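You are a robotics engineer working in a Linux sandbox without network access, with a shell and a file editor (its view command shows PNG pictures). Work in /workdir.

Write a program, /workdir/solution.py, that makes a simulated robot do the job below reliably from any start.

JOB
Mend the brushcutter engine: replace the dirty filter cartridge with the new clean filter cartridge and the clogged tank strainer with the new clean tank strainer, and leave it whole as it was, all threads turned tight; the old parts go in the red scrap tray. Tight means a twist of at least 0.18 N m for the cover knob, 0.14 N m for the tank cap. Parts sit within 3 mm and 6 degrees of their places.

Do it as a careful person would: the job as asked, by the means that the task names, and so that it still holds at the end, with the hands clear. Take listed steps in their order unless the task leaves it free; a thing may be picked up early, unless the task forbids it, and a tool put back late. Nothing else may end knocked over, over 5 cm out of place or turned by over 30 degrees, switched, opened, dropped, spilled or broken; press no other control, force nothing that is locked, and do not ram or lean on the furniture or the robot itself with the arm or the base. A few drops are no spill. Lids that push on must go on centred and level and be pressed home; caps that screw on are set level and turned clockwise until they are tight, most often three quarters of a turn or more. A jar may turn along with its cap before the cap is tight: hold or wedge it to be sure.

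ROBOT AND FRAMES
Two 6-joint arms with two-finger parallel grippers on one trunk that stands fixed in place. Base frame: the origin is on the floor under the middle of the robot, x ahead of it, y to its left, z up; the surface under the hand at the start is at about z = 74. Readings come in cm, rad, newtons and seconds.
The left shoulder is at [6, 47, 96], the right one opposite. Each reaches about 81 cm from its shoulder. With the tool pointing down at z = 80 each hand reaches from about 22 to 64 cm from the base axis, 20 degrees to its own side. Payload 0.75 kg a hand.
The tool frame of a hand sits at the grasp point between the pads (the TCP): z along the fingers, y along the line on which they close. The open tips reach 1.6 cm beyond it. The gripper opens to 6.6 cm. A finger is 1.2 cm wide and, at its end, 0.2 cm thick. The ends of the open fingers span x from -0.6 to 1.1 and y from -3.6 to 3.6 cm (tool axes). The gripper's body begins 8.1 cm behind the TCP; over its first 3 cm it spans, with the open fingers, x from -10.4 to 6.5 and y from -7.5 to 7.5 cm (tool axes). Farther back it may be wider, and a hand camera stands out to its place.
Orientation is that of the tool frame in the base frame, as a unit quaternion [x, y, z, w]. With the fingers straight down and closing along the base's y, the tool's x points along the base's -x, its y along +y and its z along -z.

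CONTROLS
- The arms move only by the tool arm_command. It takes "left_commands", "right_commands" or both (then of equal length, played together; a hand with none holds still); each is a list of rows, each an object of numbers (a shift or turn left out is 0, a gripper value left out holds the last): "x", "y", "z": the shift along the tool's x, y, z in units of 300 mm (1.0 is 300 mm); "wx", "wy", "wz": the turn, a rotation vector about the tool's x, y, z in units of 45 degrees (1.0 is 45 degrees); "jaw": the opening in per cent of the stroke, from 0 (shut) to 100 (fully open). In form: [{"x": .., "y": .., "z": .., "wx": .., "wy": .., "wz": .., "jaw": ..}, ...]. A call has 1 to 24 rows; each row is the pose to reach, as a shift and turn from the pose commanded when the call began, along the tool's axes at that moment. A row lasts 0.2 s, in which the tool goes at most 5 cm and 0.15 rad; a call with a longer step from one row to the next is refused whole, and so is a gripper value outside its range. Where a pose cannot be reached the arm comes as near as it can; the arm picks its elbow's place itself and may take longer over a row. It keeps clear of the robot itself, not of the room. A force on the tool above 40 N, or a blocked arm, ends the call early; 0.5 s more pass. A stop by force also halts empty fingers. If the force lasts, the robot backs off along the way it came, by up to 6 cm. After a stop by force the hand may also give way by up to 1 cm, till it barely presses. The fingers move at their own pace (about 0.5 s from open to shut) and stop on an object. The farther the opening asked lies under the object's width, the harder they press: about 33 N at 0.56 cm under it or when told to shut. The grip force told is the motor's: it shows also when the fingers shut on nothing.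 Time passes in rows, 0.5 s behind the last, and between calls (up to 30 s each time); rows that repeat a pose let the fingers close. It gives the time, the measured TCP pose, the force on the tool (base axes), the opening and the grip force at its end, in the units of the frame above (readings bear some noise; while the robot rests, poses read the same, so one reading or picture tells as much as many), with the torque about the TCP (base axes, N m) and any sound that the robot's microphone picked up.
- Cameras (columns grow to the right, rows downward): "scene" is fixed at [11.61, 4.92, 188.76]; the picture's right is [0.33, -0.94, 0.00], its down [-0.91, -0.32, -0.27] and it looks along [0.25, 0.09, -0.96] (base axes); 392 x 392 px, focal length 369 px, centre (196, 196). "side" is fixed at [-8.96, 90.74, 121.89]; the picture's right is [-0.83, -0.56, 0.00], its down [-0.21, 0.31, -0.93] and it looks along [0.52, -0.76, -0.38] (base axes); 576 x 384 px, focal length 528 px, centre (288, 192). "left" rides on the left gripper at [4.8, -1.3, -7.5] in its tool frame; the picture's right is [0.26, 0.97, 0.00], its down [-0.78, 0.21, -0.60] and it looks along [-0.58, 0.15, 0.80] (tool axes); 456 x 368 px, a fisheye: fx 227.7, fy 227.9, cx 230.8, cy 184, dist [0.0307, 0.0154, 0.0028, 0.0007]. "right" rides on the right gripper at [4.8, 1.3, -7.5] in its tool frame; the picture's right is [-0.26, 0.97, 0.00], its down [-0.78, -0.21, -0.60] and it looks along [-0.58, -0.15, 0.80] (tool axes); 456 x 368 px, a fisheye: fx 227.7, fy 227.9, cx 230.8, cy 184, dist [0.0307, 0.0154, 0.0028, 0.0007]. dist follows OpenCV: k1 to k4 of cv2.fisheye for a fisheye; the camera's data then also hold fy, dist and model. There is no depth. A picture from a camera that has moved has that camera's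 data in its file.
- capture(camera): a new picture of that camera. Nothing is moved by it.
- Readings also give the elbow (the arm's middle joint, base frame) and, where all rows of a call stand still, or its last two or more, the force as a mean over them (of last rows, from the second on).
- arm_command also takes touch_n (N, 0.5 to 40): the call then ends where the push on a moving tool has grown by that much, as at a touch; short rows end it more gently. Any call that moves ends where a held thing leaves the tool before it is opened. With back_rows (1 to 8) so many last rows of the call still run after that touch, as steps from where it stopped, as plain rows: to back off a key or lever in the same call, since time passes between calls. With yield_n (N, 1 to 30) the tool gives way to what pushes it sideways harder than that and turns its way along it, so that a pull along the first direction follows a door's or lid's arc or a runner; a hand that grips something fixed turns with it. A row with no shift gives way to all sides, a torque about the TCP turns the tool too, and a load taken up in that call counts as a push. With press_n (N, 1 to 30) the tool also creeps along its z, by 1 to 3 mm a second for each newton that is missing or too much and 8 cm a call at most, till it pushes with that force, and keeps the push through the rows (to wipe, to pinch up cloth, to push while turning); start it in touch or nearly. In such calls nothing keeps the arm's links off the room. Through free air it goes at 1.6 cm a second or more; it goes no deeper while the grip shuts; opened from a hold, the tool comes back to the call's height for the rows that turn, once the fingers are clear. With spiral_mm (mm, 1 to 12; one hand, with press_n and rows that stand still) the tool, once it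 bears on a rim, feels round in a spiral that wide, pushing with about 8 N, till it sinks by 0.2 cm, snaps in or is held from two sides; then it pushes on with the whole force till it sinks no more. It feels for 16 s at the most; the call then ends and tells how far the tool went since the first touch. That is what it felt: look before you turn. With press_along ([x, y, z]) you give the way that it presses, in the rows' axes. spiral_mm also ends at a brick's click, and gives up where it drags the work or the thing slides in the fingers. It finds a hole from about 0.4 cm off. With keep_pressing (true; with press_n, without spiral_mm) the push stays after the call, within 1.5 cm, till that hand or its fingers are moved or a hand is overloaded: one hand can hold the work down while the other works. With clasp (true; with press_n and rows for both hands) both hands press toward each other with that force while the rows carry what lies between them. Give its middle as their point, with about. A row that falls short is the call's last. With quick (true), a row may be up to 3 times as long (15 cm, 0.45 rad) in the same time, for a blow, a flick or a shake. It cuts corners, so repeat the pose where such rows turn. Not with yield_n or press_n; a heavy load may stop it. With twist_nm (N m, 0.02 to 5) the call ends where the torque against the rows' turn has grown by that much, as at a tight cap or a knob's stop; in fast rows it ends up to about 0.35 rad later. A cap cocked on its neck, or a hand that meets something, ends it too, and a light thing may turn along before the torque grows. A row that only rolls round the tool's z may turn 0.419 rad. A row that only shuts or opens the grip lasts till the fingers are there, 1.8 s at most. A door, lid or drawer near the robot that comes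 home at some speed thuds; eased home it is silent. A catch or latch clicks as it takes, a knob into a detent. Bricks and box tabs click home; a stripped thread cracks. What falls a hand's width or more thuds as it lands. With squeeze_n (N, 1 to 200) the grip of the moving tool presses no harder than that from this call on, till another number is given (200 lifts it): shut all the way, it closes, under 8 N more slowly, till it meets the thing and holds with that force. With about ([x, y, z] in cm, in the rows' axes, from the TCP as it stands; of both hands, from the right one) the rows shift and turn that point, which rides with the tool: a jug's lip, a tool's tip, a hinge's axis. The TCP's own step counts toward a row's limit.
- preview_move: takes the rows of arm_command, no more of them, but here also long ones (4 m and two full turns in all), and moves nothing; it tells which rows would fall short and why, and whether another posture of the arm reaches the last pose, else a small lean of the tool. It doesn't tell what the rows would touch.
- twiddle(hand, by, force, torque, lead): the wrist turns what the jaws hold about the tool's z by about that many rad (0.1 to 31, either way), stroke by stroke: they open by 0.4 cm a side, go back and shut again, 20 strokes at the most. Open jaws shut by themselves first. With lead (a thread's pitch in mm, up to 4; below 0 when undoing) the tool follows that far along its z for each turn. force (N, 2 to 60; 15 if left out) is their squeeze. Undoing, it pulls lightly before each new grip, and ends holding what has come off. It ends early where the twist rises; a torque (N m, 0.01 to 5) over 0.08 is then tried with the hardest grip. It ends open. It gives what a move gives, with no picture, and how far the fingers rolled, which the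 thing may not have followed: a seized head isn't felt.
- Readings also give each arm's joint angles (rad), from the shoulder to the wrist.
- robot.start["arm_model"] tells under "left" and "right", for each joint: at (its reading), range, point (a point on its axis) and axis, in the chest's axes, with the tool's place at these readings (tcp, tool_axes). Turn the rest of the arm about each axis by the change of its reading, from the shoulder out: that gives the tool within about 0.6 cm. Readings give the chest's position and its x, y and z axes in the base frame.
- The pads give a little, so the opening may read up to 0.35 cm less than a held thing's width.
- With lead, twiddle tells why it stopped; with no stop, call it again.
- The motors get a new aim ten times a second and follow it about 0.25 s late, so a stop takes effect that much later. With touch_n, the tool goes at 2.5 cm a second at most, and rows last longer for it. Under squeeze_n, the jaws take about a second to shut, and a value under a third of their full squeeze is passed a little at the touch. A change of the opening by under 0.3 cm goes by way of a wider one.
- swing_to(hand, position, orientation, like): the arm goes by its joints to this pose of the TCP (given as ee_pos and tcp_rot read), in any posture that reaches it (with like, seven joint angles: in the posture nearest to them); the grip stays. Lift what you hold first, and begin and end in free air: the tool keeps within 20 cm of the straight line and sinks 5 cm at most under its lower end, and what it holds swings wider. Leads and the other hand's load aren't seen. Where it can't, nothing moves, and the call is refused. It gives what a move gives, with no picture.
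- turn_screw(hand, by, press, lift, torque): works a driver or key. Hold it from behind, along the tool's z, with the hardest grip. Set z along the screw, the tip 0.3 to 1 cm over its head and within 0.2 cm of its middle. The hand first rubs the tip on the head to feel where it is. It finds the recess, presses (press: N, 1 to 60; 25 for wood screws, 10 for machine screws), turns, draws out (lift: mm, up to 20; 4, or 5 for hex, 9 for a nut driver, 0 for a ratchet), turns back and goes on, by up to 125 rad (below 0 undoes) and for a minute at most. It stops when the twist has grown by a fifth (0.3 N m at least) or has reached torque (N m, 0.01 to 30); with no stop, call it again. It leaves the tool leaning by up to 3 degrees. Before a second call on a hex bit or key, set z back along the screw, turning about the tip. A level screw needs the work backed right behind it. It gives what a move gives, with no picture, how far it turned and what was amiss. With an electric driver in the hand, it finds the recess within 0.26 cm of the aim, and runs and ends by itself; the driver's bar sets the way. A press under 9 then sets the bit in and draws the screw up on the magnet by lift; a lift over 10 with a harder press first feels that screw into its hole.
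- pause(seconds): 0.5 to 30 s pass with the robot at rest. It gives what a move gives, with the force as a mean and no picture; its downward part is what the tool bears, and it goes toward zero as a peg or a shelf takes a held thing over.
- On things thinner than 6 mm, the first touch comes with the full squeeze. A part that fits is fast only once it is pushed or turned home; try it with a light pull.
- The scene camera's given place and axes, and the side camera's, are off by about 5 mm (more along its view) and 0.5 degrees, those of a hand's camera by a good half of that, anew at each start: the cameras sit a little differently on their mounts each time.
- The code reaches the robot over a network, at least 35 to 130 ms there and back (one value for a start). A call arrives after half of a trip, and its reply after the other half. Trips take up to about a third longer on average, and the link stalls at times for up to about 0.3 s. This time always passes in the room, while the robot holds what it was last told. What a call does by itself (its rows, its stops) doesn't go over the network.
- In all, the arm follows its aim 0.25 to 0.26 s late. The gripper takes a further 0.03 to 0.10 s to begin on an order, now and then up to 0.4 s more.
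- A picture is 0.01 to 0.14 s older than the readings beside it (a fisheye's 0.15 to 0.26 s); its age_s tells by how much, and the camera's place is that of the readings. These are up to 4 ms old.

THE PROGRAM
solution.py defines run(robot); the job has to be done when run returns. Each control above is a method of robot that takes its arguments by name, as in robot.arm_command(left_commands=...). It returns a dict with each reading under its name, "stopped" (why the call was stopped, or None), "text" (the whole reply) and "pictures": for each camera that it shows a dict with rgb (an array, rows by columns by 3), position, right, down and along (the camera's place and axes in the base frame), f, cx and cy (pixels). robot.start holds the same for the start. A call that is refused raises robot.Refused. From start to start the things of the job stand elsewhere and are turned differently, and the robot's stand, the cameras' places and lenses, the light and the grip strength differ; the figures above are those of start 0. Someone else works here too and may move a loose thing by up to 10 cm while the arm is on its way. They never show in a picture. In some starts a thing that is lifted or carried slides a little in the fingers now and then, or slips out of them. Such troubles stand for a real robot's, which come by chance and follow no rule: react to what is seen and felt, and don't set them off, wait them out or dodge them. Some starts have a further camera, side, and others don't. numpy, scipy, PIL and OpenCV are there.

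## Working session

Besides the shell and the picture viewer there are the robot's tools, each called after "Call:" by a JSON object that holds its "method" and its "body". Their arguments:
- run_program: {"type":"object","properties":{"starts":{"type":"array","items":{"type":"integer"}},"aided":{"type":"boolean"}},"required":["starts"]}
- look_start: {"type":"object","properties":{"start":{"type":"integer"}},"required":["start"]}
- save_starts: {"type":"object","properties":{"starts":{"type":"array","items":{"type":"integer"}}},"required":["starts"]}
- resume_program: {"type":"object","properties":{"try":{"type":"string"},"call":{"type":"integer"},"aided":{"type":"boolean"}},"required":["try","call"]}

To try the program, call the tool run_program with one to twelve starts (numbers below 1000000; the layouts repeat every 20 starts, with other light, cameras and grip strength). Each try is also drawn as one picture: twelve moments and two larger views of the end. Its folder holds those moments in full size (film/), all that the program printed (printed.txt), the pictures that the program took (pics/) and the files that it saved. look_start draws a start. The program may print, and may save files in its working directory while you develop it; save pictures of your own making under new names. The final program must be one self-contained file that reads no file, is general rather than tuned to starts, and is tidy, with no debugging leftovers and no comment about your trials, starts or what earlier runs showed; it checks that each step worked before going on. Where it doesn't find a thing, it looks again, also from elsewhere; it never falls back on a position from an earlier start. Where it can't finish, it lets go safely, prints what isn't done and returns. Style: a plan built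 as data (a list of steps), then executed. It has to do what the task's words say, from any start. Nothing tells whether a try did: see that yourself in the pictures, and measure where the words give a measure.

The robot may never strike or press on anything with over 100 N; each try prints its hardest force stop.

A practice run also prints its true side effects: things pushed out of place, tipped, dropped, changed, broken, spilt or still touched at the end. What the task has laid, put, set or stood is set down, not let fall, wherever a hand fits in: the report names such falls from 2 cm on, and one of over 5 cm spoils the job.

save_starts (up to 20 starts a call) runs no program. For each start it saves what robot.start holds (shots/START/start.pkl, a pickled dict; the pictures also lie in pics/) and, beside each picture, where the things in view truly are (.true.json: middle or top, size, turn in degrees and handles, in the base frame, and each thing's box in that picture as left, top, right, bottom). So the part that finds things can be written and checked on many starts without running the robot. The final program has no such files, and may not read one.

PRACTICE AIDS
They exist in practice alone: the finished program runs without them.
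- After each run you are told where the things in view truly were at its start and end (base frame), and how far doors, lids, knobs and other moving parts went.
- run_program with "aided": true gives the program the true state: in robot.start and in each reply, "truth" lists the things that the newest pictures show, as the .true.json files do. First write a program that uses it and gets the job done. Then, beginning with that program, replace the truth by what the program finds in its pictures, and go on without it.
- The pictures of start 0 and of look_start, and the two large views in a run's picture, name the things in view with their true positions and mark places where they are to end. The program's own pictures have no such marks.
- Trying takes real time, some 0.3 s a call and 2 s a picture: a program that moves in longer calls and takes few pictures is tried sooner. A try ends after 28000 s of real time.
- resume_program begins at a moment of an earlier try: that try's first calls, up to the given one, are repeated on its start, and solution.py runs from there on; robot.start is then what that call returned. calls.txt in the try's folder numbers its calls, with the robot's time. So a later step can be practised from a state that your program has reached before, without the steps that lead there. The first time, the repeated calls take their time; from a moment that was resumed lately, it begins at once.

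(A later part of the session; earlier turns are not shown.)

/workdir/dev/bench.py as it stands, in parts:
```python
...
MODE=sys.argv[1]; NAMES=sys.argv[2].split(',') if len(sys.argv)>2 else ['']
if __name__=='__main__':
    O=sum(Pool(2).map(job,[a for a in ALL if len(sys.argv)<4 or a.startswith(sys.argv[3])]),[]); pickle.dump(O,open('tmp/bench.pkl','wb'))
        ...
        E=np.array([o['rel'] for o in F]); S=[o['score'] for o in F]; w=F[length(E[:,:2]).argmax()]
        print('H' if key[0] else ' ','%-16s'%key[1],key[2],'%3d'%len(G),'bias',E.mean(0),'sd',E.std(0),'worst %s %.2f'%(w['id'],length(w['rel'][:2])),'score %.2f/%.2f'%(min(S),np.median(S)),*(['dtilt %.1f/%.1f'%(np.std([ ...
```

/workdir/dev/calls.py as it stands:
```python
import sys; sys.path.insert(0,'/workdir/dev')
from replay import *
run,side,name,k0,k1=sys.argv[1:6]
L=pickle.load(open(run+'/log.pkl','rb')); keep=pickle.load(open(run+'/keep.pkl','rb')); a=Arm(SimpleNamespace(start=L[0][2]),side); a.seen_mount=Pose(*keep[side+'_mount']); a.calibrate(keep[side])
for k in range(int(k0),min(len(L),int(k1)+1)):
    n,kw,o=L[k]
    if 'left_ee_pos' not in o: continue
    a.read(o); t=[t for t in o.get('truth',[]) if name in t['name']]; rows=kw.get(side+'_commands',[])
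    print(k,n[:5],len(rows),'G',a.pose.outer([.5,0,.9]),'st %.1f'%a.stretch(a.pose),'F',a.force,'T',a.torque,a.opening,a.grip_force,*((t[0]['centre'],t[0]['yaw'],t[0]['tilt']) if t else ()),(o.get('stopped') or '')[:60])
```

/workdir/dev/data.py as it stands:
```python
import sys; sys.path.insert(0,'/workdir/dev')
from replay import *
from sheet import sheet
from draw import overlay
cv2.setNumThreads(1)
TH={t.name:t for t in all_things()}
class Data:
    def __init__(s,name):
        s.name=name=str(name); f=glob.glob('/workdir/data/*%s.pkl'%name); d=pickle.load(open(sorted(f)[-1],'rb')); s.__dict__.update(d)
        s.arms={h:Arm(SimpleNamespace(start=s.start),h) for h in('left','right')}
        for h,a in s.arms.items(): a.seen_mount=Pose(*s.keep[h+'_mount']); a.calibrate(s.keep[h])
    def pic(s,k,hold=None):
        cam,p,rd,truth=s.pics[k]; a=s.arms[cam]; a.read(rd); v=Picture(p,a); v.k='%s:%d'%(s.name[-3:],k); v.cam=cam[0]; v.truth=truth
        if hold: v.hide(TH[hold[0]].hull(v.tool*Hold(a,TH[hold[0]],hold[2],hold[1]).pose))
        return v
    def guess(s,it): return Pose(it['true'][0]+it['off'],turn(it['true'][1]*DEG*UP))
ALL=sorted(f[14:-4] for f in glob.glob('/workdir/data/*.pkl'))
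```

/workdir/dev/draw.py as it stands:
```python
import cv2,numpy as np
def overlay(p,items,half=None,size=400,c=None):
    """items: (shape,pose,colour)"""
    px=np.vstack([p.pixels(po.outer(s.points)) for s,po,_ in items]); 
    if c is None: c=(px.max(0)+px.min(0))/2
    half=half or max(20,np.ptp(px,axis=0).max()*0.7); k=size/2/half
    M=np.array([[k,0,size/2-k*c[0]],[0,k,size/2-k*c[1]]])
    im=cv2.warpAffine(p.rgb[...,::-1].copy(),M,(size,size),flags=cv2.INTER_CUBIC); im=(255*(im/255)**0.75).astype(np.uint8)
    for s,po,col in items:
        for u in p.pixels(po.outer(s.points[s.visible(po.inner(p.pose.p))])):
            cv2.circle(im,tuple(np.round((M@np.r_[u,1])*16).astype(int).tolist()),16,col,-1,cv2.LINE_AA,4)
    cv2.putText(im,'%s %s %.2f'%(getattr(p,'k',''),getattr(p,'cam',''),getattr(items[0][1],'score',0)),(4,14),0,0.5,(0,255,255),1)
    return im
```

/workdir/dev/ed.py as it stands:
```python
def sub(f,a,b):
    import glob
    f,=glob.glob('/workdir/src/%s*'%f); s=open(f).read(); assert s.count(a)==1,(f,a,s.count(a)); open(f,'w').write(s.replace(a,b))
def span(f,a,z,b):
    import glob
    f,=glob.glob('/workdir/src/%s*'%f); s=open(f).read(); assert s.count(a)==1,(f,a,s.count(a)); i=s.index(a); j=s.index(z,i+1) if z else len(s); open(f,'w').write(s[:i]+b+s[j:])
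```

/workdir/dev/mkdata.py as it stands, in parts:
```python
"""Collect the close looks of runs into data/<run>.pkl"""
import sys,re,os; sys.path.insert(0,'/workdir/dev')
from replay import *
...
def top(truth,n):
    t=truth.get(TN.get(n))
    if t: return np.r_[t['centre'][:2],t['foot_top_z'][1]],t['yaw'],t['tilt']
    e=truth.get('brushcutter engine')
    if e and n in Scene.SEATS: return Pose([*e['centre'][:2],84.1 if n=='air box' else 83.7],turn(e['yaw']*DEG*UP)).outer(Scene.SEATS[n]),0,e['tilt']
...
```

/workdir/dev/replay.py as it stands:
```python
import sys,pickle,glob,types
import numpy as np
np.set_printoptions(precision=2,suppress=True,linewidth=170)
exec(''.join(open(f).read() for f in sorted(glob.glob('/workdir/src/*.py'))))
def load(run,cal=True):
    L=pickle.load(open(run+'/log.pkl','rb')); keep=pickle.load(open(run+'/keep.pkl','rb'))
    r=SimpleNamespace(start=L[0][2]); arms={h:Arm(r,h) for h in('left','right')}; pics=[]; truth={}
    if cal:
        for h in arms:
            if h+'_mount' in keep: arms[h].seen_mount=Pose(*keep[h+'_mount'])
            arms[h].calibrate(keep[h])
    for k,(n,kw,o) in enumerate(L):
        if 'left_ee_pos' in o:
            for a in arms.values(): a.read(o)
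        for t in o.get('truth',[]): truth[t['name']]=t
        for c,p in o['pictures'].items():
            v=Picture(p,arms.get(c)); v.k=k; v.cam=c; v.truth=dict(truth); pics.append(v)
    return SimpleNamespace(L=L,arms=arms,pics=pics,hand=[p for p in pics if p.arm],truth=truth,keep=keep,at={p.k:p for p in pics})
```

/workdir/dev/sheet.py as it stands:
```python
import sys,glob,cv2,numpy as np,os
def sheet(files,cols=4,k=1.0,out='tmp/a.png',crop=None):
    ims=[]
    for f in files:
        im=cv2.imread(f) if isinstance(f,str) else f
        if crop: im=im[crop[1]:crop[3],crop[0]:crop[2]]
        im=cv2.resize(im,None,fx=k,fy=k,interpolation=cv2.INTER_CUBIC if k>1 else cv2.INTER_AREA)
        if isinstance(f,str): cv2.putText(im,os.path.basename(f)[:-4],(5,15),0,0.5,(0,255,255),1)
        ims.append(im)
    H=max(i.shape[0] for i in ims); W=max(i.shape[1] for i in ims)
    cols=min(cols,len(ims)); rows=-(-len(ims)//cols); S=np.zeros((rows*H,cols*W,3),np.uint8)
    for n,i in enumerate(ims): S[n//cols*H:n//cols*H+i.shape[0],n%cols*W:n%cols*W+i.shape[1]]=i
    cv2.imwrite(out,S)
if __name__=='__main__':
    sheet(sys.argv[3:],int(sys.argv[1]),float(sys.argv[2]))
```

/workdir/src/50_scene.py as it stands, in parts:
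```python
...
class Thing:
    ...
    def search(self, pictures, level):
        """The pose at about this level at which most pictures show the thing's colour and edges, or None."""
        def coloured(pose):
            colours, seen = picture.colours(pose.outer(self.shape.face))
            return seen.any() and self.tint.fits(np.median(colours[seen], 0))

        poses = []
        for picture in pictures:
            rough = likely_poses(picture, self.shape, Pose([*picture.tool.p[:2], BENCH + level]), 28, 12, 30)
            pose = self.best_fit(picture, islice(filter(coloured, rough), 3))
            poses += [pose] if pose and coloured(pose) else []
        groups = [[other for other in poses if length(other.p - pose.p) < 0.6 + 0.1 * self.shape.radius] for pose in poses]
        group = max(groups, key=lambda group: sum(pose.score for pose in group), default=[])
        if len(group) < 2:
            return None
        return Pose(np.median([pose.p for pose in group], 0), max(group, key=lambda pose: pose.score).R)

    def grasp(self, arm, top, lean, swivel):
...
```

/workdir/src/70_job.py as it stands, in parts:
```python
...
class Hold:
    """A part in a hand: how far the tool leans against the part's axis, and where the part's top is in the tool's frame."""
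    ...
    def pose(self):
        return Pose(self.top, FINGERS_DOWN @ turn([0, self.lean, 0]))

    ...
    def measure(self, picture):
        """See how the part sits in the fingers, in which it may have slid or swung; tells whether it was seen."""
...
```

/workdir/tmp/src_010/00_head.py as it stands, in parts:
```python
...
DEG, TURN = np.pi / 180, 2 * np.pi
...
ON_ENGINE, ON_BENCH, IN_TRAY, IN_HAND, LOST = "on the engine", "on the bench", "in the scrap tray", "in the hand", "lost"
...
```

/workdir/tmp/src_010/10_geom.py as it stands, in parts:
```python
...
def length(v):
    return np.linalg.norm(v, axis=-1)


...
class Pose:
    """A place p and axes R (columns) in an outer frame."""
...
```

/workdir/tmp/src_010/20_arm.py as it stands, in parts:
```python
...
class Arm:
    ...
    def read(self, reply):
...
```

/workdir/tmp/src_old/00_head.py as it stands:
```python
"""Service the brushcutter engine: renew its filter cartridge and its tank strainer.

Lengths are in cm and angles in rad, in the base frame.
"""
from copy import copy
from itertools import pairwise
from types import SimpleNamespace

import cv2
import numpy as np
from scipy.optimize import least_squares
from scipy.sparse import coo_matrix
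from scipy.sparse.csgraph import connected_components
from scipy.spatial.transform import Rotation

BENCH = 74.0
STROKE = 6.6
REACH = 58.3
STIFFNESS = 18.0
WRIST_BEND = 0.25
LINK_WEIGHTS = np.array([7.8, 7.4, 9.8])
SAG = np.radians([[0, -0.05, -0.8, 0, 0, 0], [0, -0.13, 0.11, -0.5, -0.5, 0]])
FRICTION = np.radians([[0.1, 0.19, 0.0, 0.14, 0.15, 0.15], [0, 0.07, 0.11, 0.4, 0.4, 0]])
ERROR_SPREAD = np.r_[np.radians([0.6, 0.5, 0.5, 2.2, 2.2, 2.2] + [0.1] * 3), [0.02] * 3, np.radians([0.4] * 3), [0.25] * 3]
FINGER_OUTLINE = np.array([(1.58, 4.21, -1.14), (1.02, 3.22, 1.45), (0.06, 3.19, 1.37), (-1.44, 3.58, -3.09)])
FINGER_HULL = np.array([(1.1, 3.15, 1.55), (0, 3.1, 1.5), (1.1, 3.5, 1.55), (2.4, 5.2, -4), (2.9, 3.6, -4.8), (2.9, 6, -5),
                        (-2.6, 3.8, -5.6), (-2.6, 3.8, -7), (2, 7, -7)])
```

```bash
cd /workdir && sed -i 's/ #OX/ \& ~overexposed/' src/40_vision.py && cat > dev/bench2.py <<'EOF'
import sys,time,re; sys.path.insert(0,'/workdir/dev')
from data import *
from multiprocessing import Pool
src=open('dev/mkdata.py').read(); exec(src[src.index('TN='):src.index('vec=')])
def job(n):
    d=Data(n); out=[]; S={}; done=set()
    for l in open('runs/%s/dev.txt'%n):
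        if m:=re.match(r'\[(\d+) .*  at (\w+ \w+) (.*?) \[',l): S.setdefault(int(m[1]),{})[m[2]]=m[3]
    for k,pl in S.items():
        ks=[q for q in d.pics if q<=k][-15:]; ps=None
        for name,place in pl.items():
            t=TH[name]
            if not any(a in name for a in NAMES) or place in(IN_HAND,LOST) or (name,place) in done or place==ON_ENGINE and any(TH[o].seat==t.seat and TH[o].level>t.level and pl[o]==ON_ENGINE for o in pl): continue
            done.add((name,place)); ps=ps or [d.pic(q) for q in ks]; tp=top(ps[-1].truth,name)[0]; c=time.process_time()
            po=t.search(ps,t.level if place==ON_ENGINE else t.height+.2); out.append(dict(id='%s:%d'%(n[-3:],k),key=(name,place),err=po and po.p-tp,cpu=time.process_time()-c,n=getattr(po,'n',0)))
    g=[it['off'] for it in d.items if it['kind']=='saw'][0]
    for o in out: o['rel']=None if o['err'] is None else o['err']-g
    return out
NAMES=sys.argv[1].split(',') if len(sys.argv)>1 else ['']
if __name__=='__main__':
    O=sum(Pool(2).map(job,[a for a in ALL if len(sys.argv)<3 or a.startswith(sys.argv[2])]),[])
    for key in sorted({o['key'] for o in O}):
        G=[o for o in O if o['key']==key]; F=[o for o in G if o['rel'] is not None]
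        if not F: print(key,'none of',len(G)); continue
        E=np.array([o['rel'] for o in F]); w=F[length(E).argmax()]
        print('%-16s %-17s'%key,len(G),'bias',E.mean(0),'sd',E.std(0),'worst %s %.2f'%(w['id'],length(w['rel'])),'cpu %.1f'%np.mean([o['cpu'] for o in G]),sorted(o['n'] for o in F)[:4],[o['id'] for o in G if o['rel'] is None] or '')
EOF
cp src/50_scene.py tmp/keep50.py; python3 - <<'EOF'
import sys; sys.path.insert(0,'dev')
from ed import *
sub('50',"        return Pose(np.median([pose.p for pose in group], 0), max(group, key=lambda pose: pose.score).R)\n","        o = Pose(np.median([pose.p for pose in group], 0), max(group, key=lambda pose: pose.score).R); o.n=(len(group),len(poses)); return o\n")
EOF
time python3 dev/bench2.py; cp tmp/keep50.py src/50_scene.py
```

```text
air box          on the engine     5 bias [ 0.07  0.09 -0.04] sd [0.1  0.14 0.05] worst 108:746 0.35 cpu 2.8 [(3, 3), (4, 4), (7, 9), (7, 9)] 
clean cartridge  on the bench      12 bias [0.08 0.06 0.07] sd [0.12 0.15 0.11] worst 109:58 0.41 cpu 1.7 [(4, 4), (5, 5), (5, 5), (5, 5)] 
clean cartridge  on the engine     3 bias [-0.04  0.09  0.01] sd [0.02 0.12 0.05] worst 108:954 0.25 cpu 1.5 [(4, 4), (7, 7), (7, 7)] 
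clean strainer   on the bench      12 bias [0.07 0.03 0.17] sd [0.16 0.15 0.13] worst 113:55 0.54 cpu 2.2 [(3, 4), (3, 4), (4, 4), (4, 4)] 
clean strainer   on the engine     6 bias [ 0.07  0.05 -0.06] sd [0.08 0.07 0.05] worst 113:904 0.25 cpu 2.9 [(2, 2), (3, 3), (4, 4), (4, 4)] 
clogged strainer in the scrap tray 6 bias [-0.01 -0.1  -0.22] sd [0.14 0.09 0.04] worst 119:701 0.35 cpu 3.4 [(2, 2), (2, 2), (2, 2), (2, 3)] 
('clogged strainer', 'on the bench') none of 1
cover knob       on the bench      7 bias [0.03 0.11 0.08] sd [0.18 0.17 0.05] worst 108:378 0.34 cpu 6.3 [(2, 3), (3, 5), (4, 6), (7, 9)] ['109:453', '113:371', '115:472']
cover knob       on the engine     12 bias [ 0.01  0.08 -0.04] sd [0.06 0.06 0.02] worst 117:56 0.18 cpu 6.2 [(4, 4), (4, 4), (4, 5), (4, 5)] 
dirty cartridge  in the scrap tray 12 bias [ 0.09 -0.02 -0.24] sd [0.15 0.1  0.06] worst 100:672 0.46 cpu 2.6 [(2, 2), (2, 2), (2, 3), (2, 3)] ['109:453']
dirty cartridge  on the engine     1 bias [-0.17  0.19 -0.  ] sd [0. 0. 0.] worst 108:654 0.26 cpu 2.2 [(8, 8)] 
filter cover     on the bench      7 bias [-0.02  0.04  0.05] sd [0.33 0.13 0.08] worst 118:371 0.50 cpu 2.3 [(2, 2), (2, 2), (4, 4)] ['109:453', '110:339', '113:371', '115:472']
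filter cover     on the engine     2 bias [0.02 0.11 0.02] sd [0.06 0.07 0.03] worst 108:378 0.19 cpu 2.2 [(4, 4), (7, 7)] 
scrap tray       on the bench      12 bias [-0.06  0.01 -0.22] sd [0.23 0.1  0.27] worst 114:53 1.07 cpu 4.9 [(3, 5), (3, 6), (3, 6), (3, 6)] 
tank cap         on the bench      7 bias [ 0.13 -0.02  0.21] sd [0.28 0.18 0.07] worst 113:904 0.65 cpu 2.7 [(2, 5), (3, 5), (4, 4), (4, 6)] 
tank cap         on the engine     12 bias [ 0.07  0.03 -0.07] sd [0.09 0.14 0.05] worst 113:55 0.28 cpu 2.7 [(4, 4), (4, 5), (4, 6), (5, 5)] 
tank neck        on the engine     1 bias [ 0.16 -0.06 -0.08] sd [0. 0. 0.] worst 100:672 0.19 cpu 1.9 [(5, 9)] 
real	3m23.867s
user	6m22.065s
sys	0m10.989s
```

```bash
cd /workdir && cat > dev/slides.py <<'EOF'
import sys; sys.path.insert(0,'dev')
from data import *
from multiprocessing import Pool
import re
def job(n):
    d=Data(n); out=[]; last=None; pin={}
    for l in open('runs/%s/dev.txt'%n):
        if m:=re.search(r' leg .* lean (\S+)',l): lean=float(m[1])*DEG
        if m:=re.match(r'\[(\d+) .*pinch .*tool \[(.*?)\]',l): pin[int(m[1])]=(np.array(m[2].split(),float)*(1,0,1),lean)
    for it in d.items:
        if it['kind']!='hold': continue
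        k0=max(k for k in pin if k<it['k']); p=d.pic(it['k']); t=TH[it['name']]
        if not last or last[0]!=k0: last=(k0,*pin[k0],k0)
        h=Hold(p.arm,t,last[2],last[1]); s=h.measure(p)
        if length(h.top-last[1])>.25 or abs(h.lean-last[2])>2.5*DEG or not s: out.append('%s %s %s since %d%s d %s lean %.1f -> %.1f score %.2f op %.2f'%(p.k,p.cam,t.name,last[3],'p'*(last[3]==k0),h.top-last[1],last[2]/DEG,h.lean/DEG,s,p.opening))
        last=(k0,h.top,h.lean,it['k'])
    return '\n'.join(out)
for o in Pool(2).map(job,[a for a in ALL if a.startswith(sys.argv[1])]):
    if o: print(o)
EOF
python3 dev/slides.py 010; grep -A8 "STEP take off filter cover" runs/010_start110/dev.txt | cut -c1-140;  python3 dev/calls.py runs/010_start110 right "filter cover" 238 244; grep -A22 "STEP scrap dirty" runs/010_start108/dev.txt | cut -c1-140
```

```text
100:364 r cover knob since 357p d [ 0.5  -0.01 -0.15] lean 10.0 -> 9.8 score 0.86 op 3.08
102:339 l clean cartridge since 336 d [0.15 0.   0.16] lean 14.9 -> 11.5 score 0.91 op 5.14
105:507 l cover knob since 500 d [ 0.08 -0.01  0.08] lean 19.7 -> 16.2 score 0.81 op 3.04
105:539 l cover knob since 511 d [-0.18 -0.   -0.15] lean 16.2 -> 30.0 score 0.78 op 3.03
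105:848 l clogged strainer since 841p d [ 0.04  0.05 -0.04] lean 25.0 -> 21.3 score 0.65 op 3.35
108:728 r dirty cartridge since 680 d [-0.36 -0.01  0.57] lean 34.8 -> 57.7 score 0.58 op 5.15
108:734 r dirty cartridge since 731 d [-0.3  -0.04  0.45] lean 57.7 -> 57.7 score 0.58 op 5.15
108:743 r dirty cartridge since 740 d [ 0.37 -0.07 -0.59] lean 57.7 -> 57.6 score 0.59 op 5.15
108:752 r dirty cartridge since 749 d [0. 0. 0.] lean 57.8 -> 57.8 score 0.00 op 5.15
108:756 r dirty cartridge since 752 d [0. 0. 0.] lean 57.8 -> 57.8 score 0.00 op 5.15
110:248 r filter cover since 242 d [ 0.26 -0.02 -0.05] lean 13.3 -> -1.5 score 0.82 op 3.48
110:457 r filter cover since 452 d [0.55 0.03 0.17] lean 15.0 -> 10.0 score 0.79 op 3.29
110:737 l clogged strainer since 730p d [ 0.02  0.02 -0.06] lean 20.0 -> 17.3 score 0.61 op 3.37
114:408 r filter cover since 405 d [ 0.15 -0.    0.21] lean 25.2 -> 23.3 score 0.81 op 3.25
115:838 l clogged strainer since 831p d [ 0.03  0.03 -0.13] lean 10.0 -> 7.0 score 0.67 op 3.35
117:321 r filter cover since 317 d [0.34 0.   0.49] lean 29.3 -> 27.2 score 0.79 op 3.28
117:454 l clean cartridge since 450 d [0.44 0.01 0.54] lean 24.9 -> 17.4 score 0.84 op 5.14
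118:244 r filter cover since 237p d [ 0.14  0.01 -0.07] lean 25.0 -> 20.1 score 0.79 op 3.39
119:177 r filter cover since 173 d [0.14 0.02 0.01] lean 9.5 -> 2.4 score 0.91 op 3.27
119:526 l clogged strainer since 519p d [-0.04  0.04  0.  ] lean 30.0 -> 25.8 score 0.62 op 3.32
[225 362s] STEP take off filter cover ([41.8, 7.1, 83.1], -84.0, 0)
[225 362s]  leg filter cover right lean 15 sw 0+-0 -> 0+-0 on the bench [ 63.  -39.   80.1]
[228 368s]   saw filter cover [42.55 -3.08 89.54] err [-0.25 -0.38 -0.06] score 0.72 tilt 0
[231 372s]   approach [42.71 -2.88 90.17] off [-0.17  0.06 -0.18] deg [-0.2  0.3 -0.1] F [-0.3 -0.6  1.3]
[232 374s]   pinch 3.48 23.2 top in tool [0.33 0.02 0.32] F [1.1 1.4 4.5]
[233 375s]   lift True [42.64 -2.91 90.85] F [ 0.6  1.4 -2.5]
[239 383s]   hold [ 0.32 -0.05  0.44] lean 15.0 err [-0.23 -0.24 -0.17] tilt 0.5 1 None
[242 390s]   hold [ 0.35 -0.06  0.35] lean 15.0 err [-0.46 -0.51 -0.12] tilt 0.8 2 None
[248 396s]   hold [ 0.51 -0.08  0.44] lean 3.7 err [-1.22 -0.62 -1.45] tilt 11.3 16 None
238 pause 0 G [42.38 -3.05 97.94] st 57.0 F [ 1.8  0.6 -1. ] T [ 0.04 -0.02  0.02] 3.48 23.0 [42.7, -2.8, 95.5] -83.0 1 
240 arm_c 24 G [ 64.93 -29.85  82.52] st 56.7 F [-7.6 -2.3  3.7] T [ 0.12 -0.1   0.01] 3.48 23.2 [65.4, -29.4, 80.0] -126.0 2 
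241 pause 0 G [ 64.94 -29.84  82.51] st 56.7 F [-6.6 -1.8  3.3] T [ 0.1  -0.14 -0.02] 3.48 23.5 [65.4, -29.4, 80.0] -126.0 2 
243 arm_c 5 G [ 62.57 -39.15  80.76] st 52.6 F [ 6.4  1.1 -2.7] T [-0.07  0.03  0.02] 3.48 23.1 [63.7, -38.6, 78.3] -123.0 16 
244 pause 0 G [ 62.57 -39.04  80.81] st 52.6 F [ 3.6  0.  -3.3] T [ 0.07 -0.07 -0.03] 3.48 24.0 [63.6, -38.5, 78.4] -123.0 16 
[654 958s] STEP scrap dirty cartridge ([45.9, 11.3, 83.1], -64.0, 0)
[654 958s]  leg dirty cartridge right lean 35 sw 0+-0 -> 0+-0 in the scrap tray [ 59.04 -16.48  77.8 ]
[660 989s]   saw dirty cartridge [50.18  2.12 87.49] err [-0.12 -0.38 -0.01] score 0.69 tilt 0
[663 993s]   approach [50.11  2.04 87.53] off [0.05 0.04 0.09] deg [ 0.  -0.  -0.1] F [-4.4 -4.2  1. ]
[664 995s]   pinch 5.18 22.0 top in tool [ 0.1  -0.01  0.13] F [-1.9 -2.4  0.4]
[665 996s]   lift True [50.09  2.   88.11] F [ 1.6  2.1 -3.6]
[671 1004s]   hold [ 0.1  -0.    0.13] lean 35.0 err [-0.13 -0.26 -0.06] tilt 1.0 1 None
[677 1013s]   hold [-1.4  -0.4   0.64] lean 52.9 err [ 1.32 -0.02  0.49] tilt 18.2 1 None
[677 1013s]   saw scrap tray [ 56.68 -19.48  76.87] err [ 0.08 -0.38 -0.13] score 0.61 tilt 0
[680 1018s]   hold [-1.4  -0.4   0.64] lean 52.9 err [ 0.68 -0.33 -0.06] tilt 0.5 18 None
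[686 1025s]   approach [ 57.78 -16.71  77.67] off [0.16 0.01 0.33] deg [ 0.3 -0.3 -0.1] F [-3.4 -1.4  8.3]
[686 1025s]   set down to 77.07
[687 1026s]   lower True [ 58.05 -16.66  77.91] F [-5.  -3.1 10.1]
[687 1026s]    xx set_down Failed the dirty cartridge doesn't go down
[687 1026s] RECOVER
[728 1077s]   hold [-0.28  0.71  0.67] lean 57.8 err [ 0.23  1.11 -3.21] tilt 58.4 54 None
[731 1081s]   hold [-0.31  0.9   0.7 ] lean 57.8 err [ 1.43  0.21 -3.28] tilt 57.8 54 None
[734 1087s]   hold [-0.34 -0.66  0.73] lean 57.8 err [-0.38  1.25 -3.22] tilt 58.0 54 None
[737 1092s]   hold [-0.32 -0.4   0.74] lean 57.8 err [ 0.67  0.08 -1.66] tilt 26.3 22 None
[740 1096s]   hold [-0.35 -0.13  0.76] lean 57.8 err [ 0.42  0.88 -2.97] tilt 49.9 46 None
[743 1100s]   hold [-0.37  0.83  0.79] lean 57.8 err [-0.46  1.25 -2.83] tilt 47.7 44 None
[746 1105s]   hold [-0.37  0.85  0.81] lean 57.8 err [ 1.13  0.62 -3.46] tilt 58.0 54 None
[746 1105s]   at cover knob on the bench [41.1  54.74 75.97] err [ 0.2  -0.26  0.17]
```

```bash
cd /workdir && ls && wc -l src/*.py dev/*.py && cat src/00_head.py src/10_geom.py
```

```text
data
dev
pics
runs
shots
solution.py
src
start0
tmp
    64 src/00_head.py
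   140 src/10_geom.py
   234 src/20_arm.py
   119 src/30_calib.py
   122 src/40_vision.py
   206 src/50_scene.py
   132 src/60_route.py
   409 src/70_job.py
    34 dev/bench.py
    26 dev/bench2.py
     9 dev/calls.py
    38 dev/common.py
    17 dev/data.py
    27 dev/devlog.py
    13 dev/draw.py
    19 dev/dyn.py
    24 dev/e1.py
    17 dev/e2.py
    46 dev/e3.py
    24 dev/e4.py
    16 dev/e5.py
    13 dev/e5b.py
    56 dev/e6.py
    95 dev/e7.py
     6 dev/ed.py
    18 dev/evalcal.py
    18 dev/evalscene.py
    20 dev/kin0.py
    57 dev/lib0.py
    30 dev/mkdata.py
   102 dev/mock.py
    18 dev/prof.py
    17 dev/puts.py
    21 dev/recal.py
    18 dev/replay.py
   110 dev/sfm.py
    15 dev/sheet.py
    19 dev/slides.py
    40 dev/trace.py
    62 dev/vis0.py
  2471 total
"""Service the brushcutter engine: renew its filter cartridge and its tank strainer.

The hand cameras first survey the bench, which calibrates both arms, finds the things and maps the free space.
Then the steps of PLAN are run; each is checked by sight and by force, and tried again if it did not work.
Lengths are in cm and angles in rad, in the base frame.
"""
from copy import copy
from dataclasses import dataclass, field
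from itertools import islice, pairwise, product
from types import SimpleNamespace

import cv2
import numpy as np
from scipy import ndimage
from scipy.sparse import coo_matrix
from scipy.sparse.csgraph import connected_components
from scipy.spatial.transform import Rotation

PLAN = [
    ("take off", "cover knob"),
    ("take off", "filter cover"),
    ("scrap", "dirty cartridge"),
    ("fit", "clean cartridge"),
    ("fit", "filter cover"),
    ("fit", "cover knob"),
    ("tighten", "cover knob"),
    ("take off", "tank cap"),
    ("scrap", "clogged strainer"),
    ("fit", "clean strainer"),
    ("fit", "tank cap"),
    ("tighten", "tank cap"),
]
ATTEMPTS = 6

DEG, TURN = np.pi / 180, 2 * np.pi
UP = np.array([0.0, 0.0, 1.0])
BENCH = 74.0
ON_ENGINE, ON_BENCH, IN_TRAY, IN_HAND, LOST = "on the engine", "on the bench", "in the scrap tray", "in the hand", "lost"

# The arms: reach from shoulder to wrist, least bend of the wrist, and the joints' give (constant, and per N m of load).
REACH, EASY_REACH, WRIST_BEND = 58.3, 57.2, 0.25
LINK_WEIGHTS = np.array([7.8, 7.4, 9.8])
SAG = np.radians([[0, -0.05, -0.8, 0, 0, 0], [0, -0.13, 0.11, -0.5, -0.5, 0]])
FRICTION = np.radians([[0.1, 0.19, 0.0, 0.14, 0.15, 0.15], [0, 0.07, 0.11, 0.4, 0.4, 0]])
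ERROR_SPREAD = np.r_[np.radians([0.6, 0.5, 0.5, 2.2, 2.2, 2.2] + [0.1] * 3), [0.02] * 3, np.radians([0.4] * 3), [0.25] * 3]

# The gripper, in its tool frame, and the forces (N) that it works with.
STROKE = 6.6
FINGERS_DOWN = np.diag([-1.0, 1.0, -1.0])
PINCH = np.array([0.5, 0, 0.9])
FINGER_OUTLINE = np.array([(1.58, 4.21, -1.14), (1.02, 3.22, 1.45), (0.06, 3.19, 1.37), (-1.44, 3.58, -3.09)])
FINGER_HULL = np.array([(1.1, 3.15, 1.55), (0, 3.1, 1.5), (1.1, 3.5, 1.55), (2.4, 5.2, -4), (2.9, 3.6, -4.8), (2.9, 6, -5),
                        (-2.6, 3.8, -5.6), (-2.6, 3.8, -7), (2, 7, -7)])
SQUEEZE, FULL_SQUEEZE, TOUCH_PUSH, FAST_PULL = 25, 200, 4, 8


class Failed(Exception):
    """A step did not work."""


class Resisted(Failed):
    """A turn of the tool was ended by the torque against it."""


# ---------------------------------------------------------------- geometry

def turn(vector):
    return Rotation.from_rotvec(vector).as_matrix()


def turn_vector(matrix):
    return Rotation.from_matrix(matrix).as_rotvec()


def orthonormal(matrix):
    u, _, v = np.linalg.svd(np.array(matrix, float))
    return u @ v


def length(v):
    return np.linalg.norm(v, axis=-1)


def unit(v):
    return v / length(v)[..., None]


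def skew(v):
    return np.cross(np.eye(3), v[..., None, :])


def bearing(v):
    return np.arctan2(v[1], v[0])


def wrap(angle, period=2 * np.pi):
    return (angle + period / 2) % period - period / 2


def circle(radius, level=0.0, count=24):
    angles = np.linspace(0, 2 * np.pi, count, endpoint=False)
    return np.c_[radius * np.cos(angles), radius * np.sin(angles), np.full(count, level)]


def lattice(*ranges, step):
    """Points at most a step apart that fill a box, given by its ranges in x, y and z."""
    axes = [np.linspace(low, high, int(np.ceil((high - low) / step)) + 1) for low, high in ranges]
    return np.stack(np.meshgrid(*axes, indexing="ij"), -1).reshape(-1, 3)


class Pose:
    """A place p and axes R (columns) in an outer frame."""

    def __init__(self, p=(0, 0, 0), R=np.eye(3)):
        self.p, self.R = np.array(p, float), np.array(R, float)

    def __mul__(self, other):
        return Pose(self.p + self.R @ other.p, self.R @ other.R)

    def inverse(self):
        return Pose(-self.p @ self.R, self.R.T)

    def outer(self, points):
        return np.asarray(points, float) @ self.R.T + self.p

    def inner(self, points):
        return (np.asarray(points, float) - self.p) @ self.R

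    def shifted(self, by):
        return Pose(self.p + by, self.R)

    def raised(self, by):
        return self.shifted(by * UP)

    def turned(self, vector, about):
        R = turn(vector)
        return Pose(about + R @ (self.p - about), R @ self.R)

    def toward(self, other, share):
        return Pose(self.p + share * (other.p - self.p), turn(share * turn_vector(other.R @ self.R.T)) @ self.R)

    def error_to(self, other):
        return np.r_[other.p - self.p, turn_vector(other.R @ self.R.T)]

    @property
    def tilt(self):
        return np.arccos(np.clip(self.R[2, 2], -1, 1))


class Picture:
    """An image with its lens and the pose of its camera."""

    def __init__(self, data, arm=None):
        self.rgb = np.ascontiguousarray(data["rgb"], np.uint8)
        self.colour = self.rgb.astype(np.float32)
        self.focal = np.array([data["f"], data.get("fy", data["f"])], float)
        self.middle = np.array([data["cx"], data["cy"]], float) - 0.5
        self.fisheye = np.r_[np.array(data["dist"])[::-1], 1.0] if data.get("model") == "fisheye" else None
        self.told = Pose(data["position"], orthonormal([data["right"], data["down"], data["along"]]).T)
        self.pose, self.arm = self.told, arm
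        self.clear = np.zeros(self.rgb.shape[:2], np.float32)
        self.clear[2:-2, 2:-2] = 1
        if arm:
            self.joints, self.opening = arm.joints, arm.opening
            self.place()

    def place(self):
        """Set the camera where the arm's calibration puts it, and mask the fingers."""
        self.tool = self.arm.pose_at(self.joints)
        self.pose = self.tool * self.arm.mount
        rows, columns = np.indices(self.clear.shape)
        self.clear[2:-2, 2:-2] = (np.hypot(columns - self.middle[0], rows - self.middle[1]) < 1.08 * self.focal[0])[2:-2, 2:-2]
        finger = FINGER_HULL - (0, (STROKE - self.opening) / 2, 0)
        for sign in (-1, 1):
            self.hide(self.tool.outer(finger * (1, sign, 1)))

    def hide(self, points):
        """Mask what lies behind the hull of the points."""
        cv2.fillConvexPoly(self.clear, cv2.convexHull(self.pixels(points).round().astype(np.int32)), 0)

    def lens(self, points):
        """Pixels of points given in the camera's frame."""
        if self.fisheye is None:
            return points[..., :2] / np.maximum(points[..., 2:], 1e-3) * self.focal + self.middle
        off_axis = length(points[..., :2]) + 1e-12
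        angle = np.arctan2(off_axis, points[..., 2])
        stretch = angle * np.polyval(self.fisheye, angle ** 2) / off_axis
        return points[..., :2] * stretch[..., None] * self.focal + self.middle

    def pixels(self, points):
        return self.lens(self.pose.inner(points))

    def sample(self, image, pixels):
        grid = np.clip(pixels, -9, 9999).astype(np.float32)
        if grid.ndim == 2:
            return self.sample(image, grid[None])[0]
        return cv2.remap(image, grid[..., 0], grid[..., 1], cv2.INTER_LINEAR)

    def colours(self, points):
        """The colours at the points, and which of the points are in view."""
        pixels = self.pixels(points)
        return self.sample(self.colour, pixels), self.sample(self.clear, pixels) > 0.99
```

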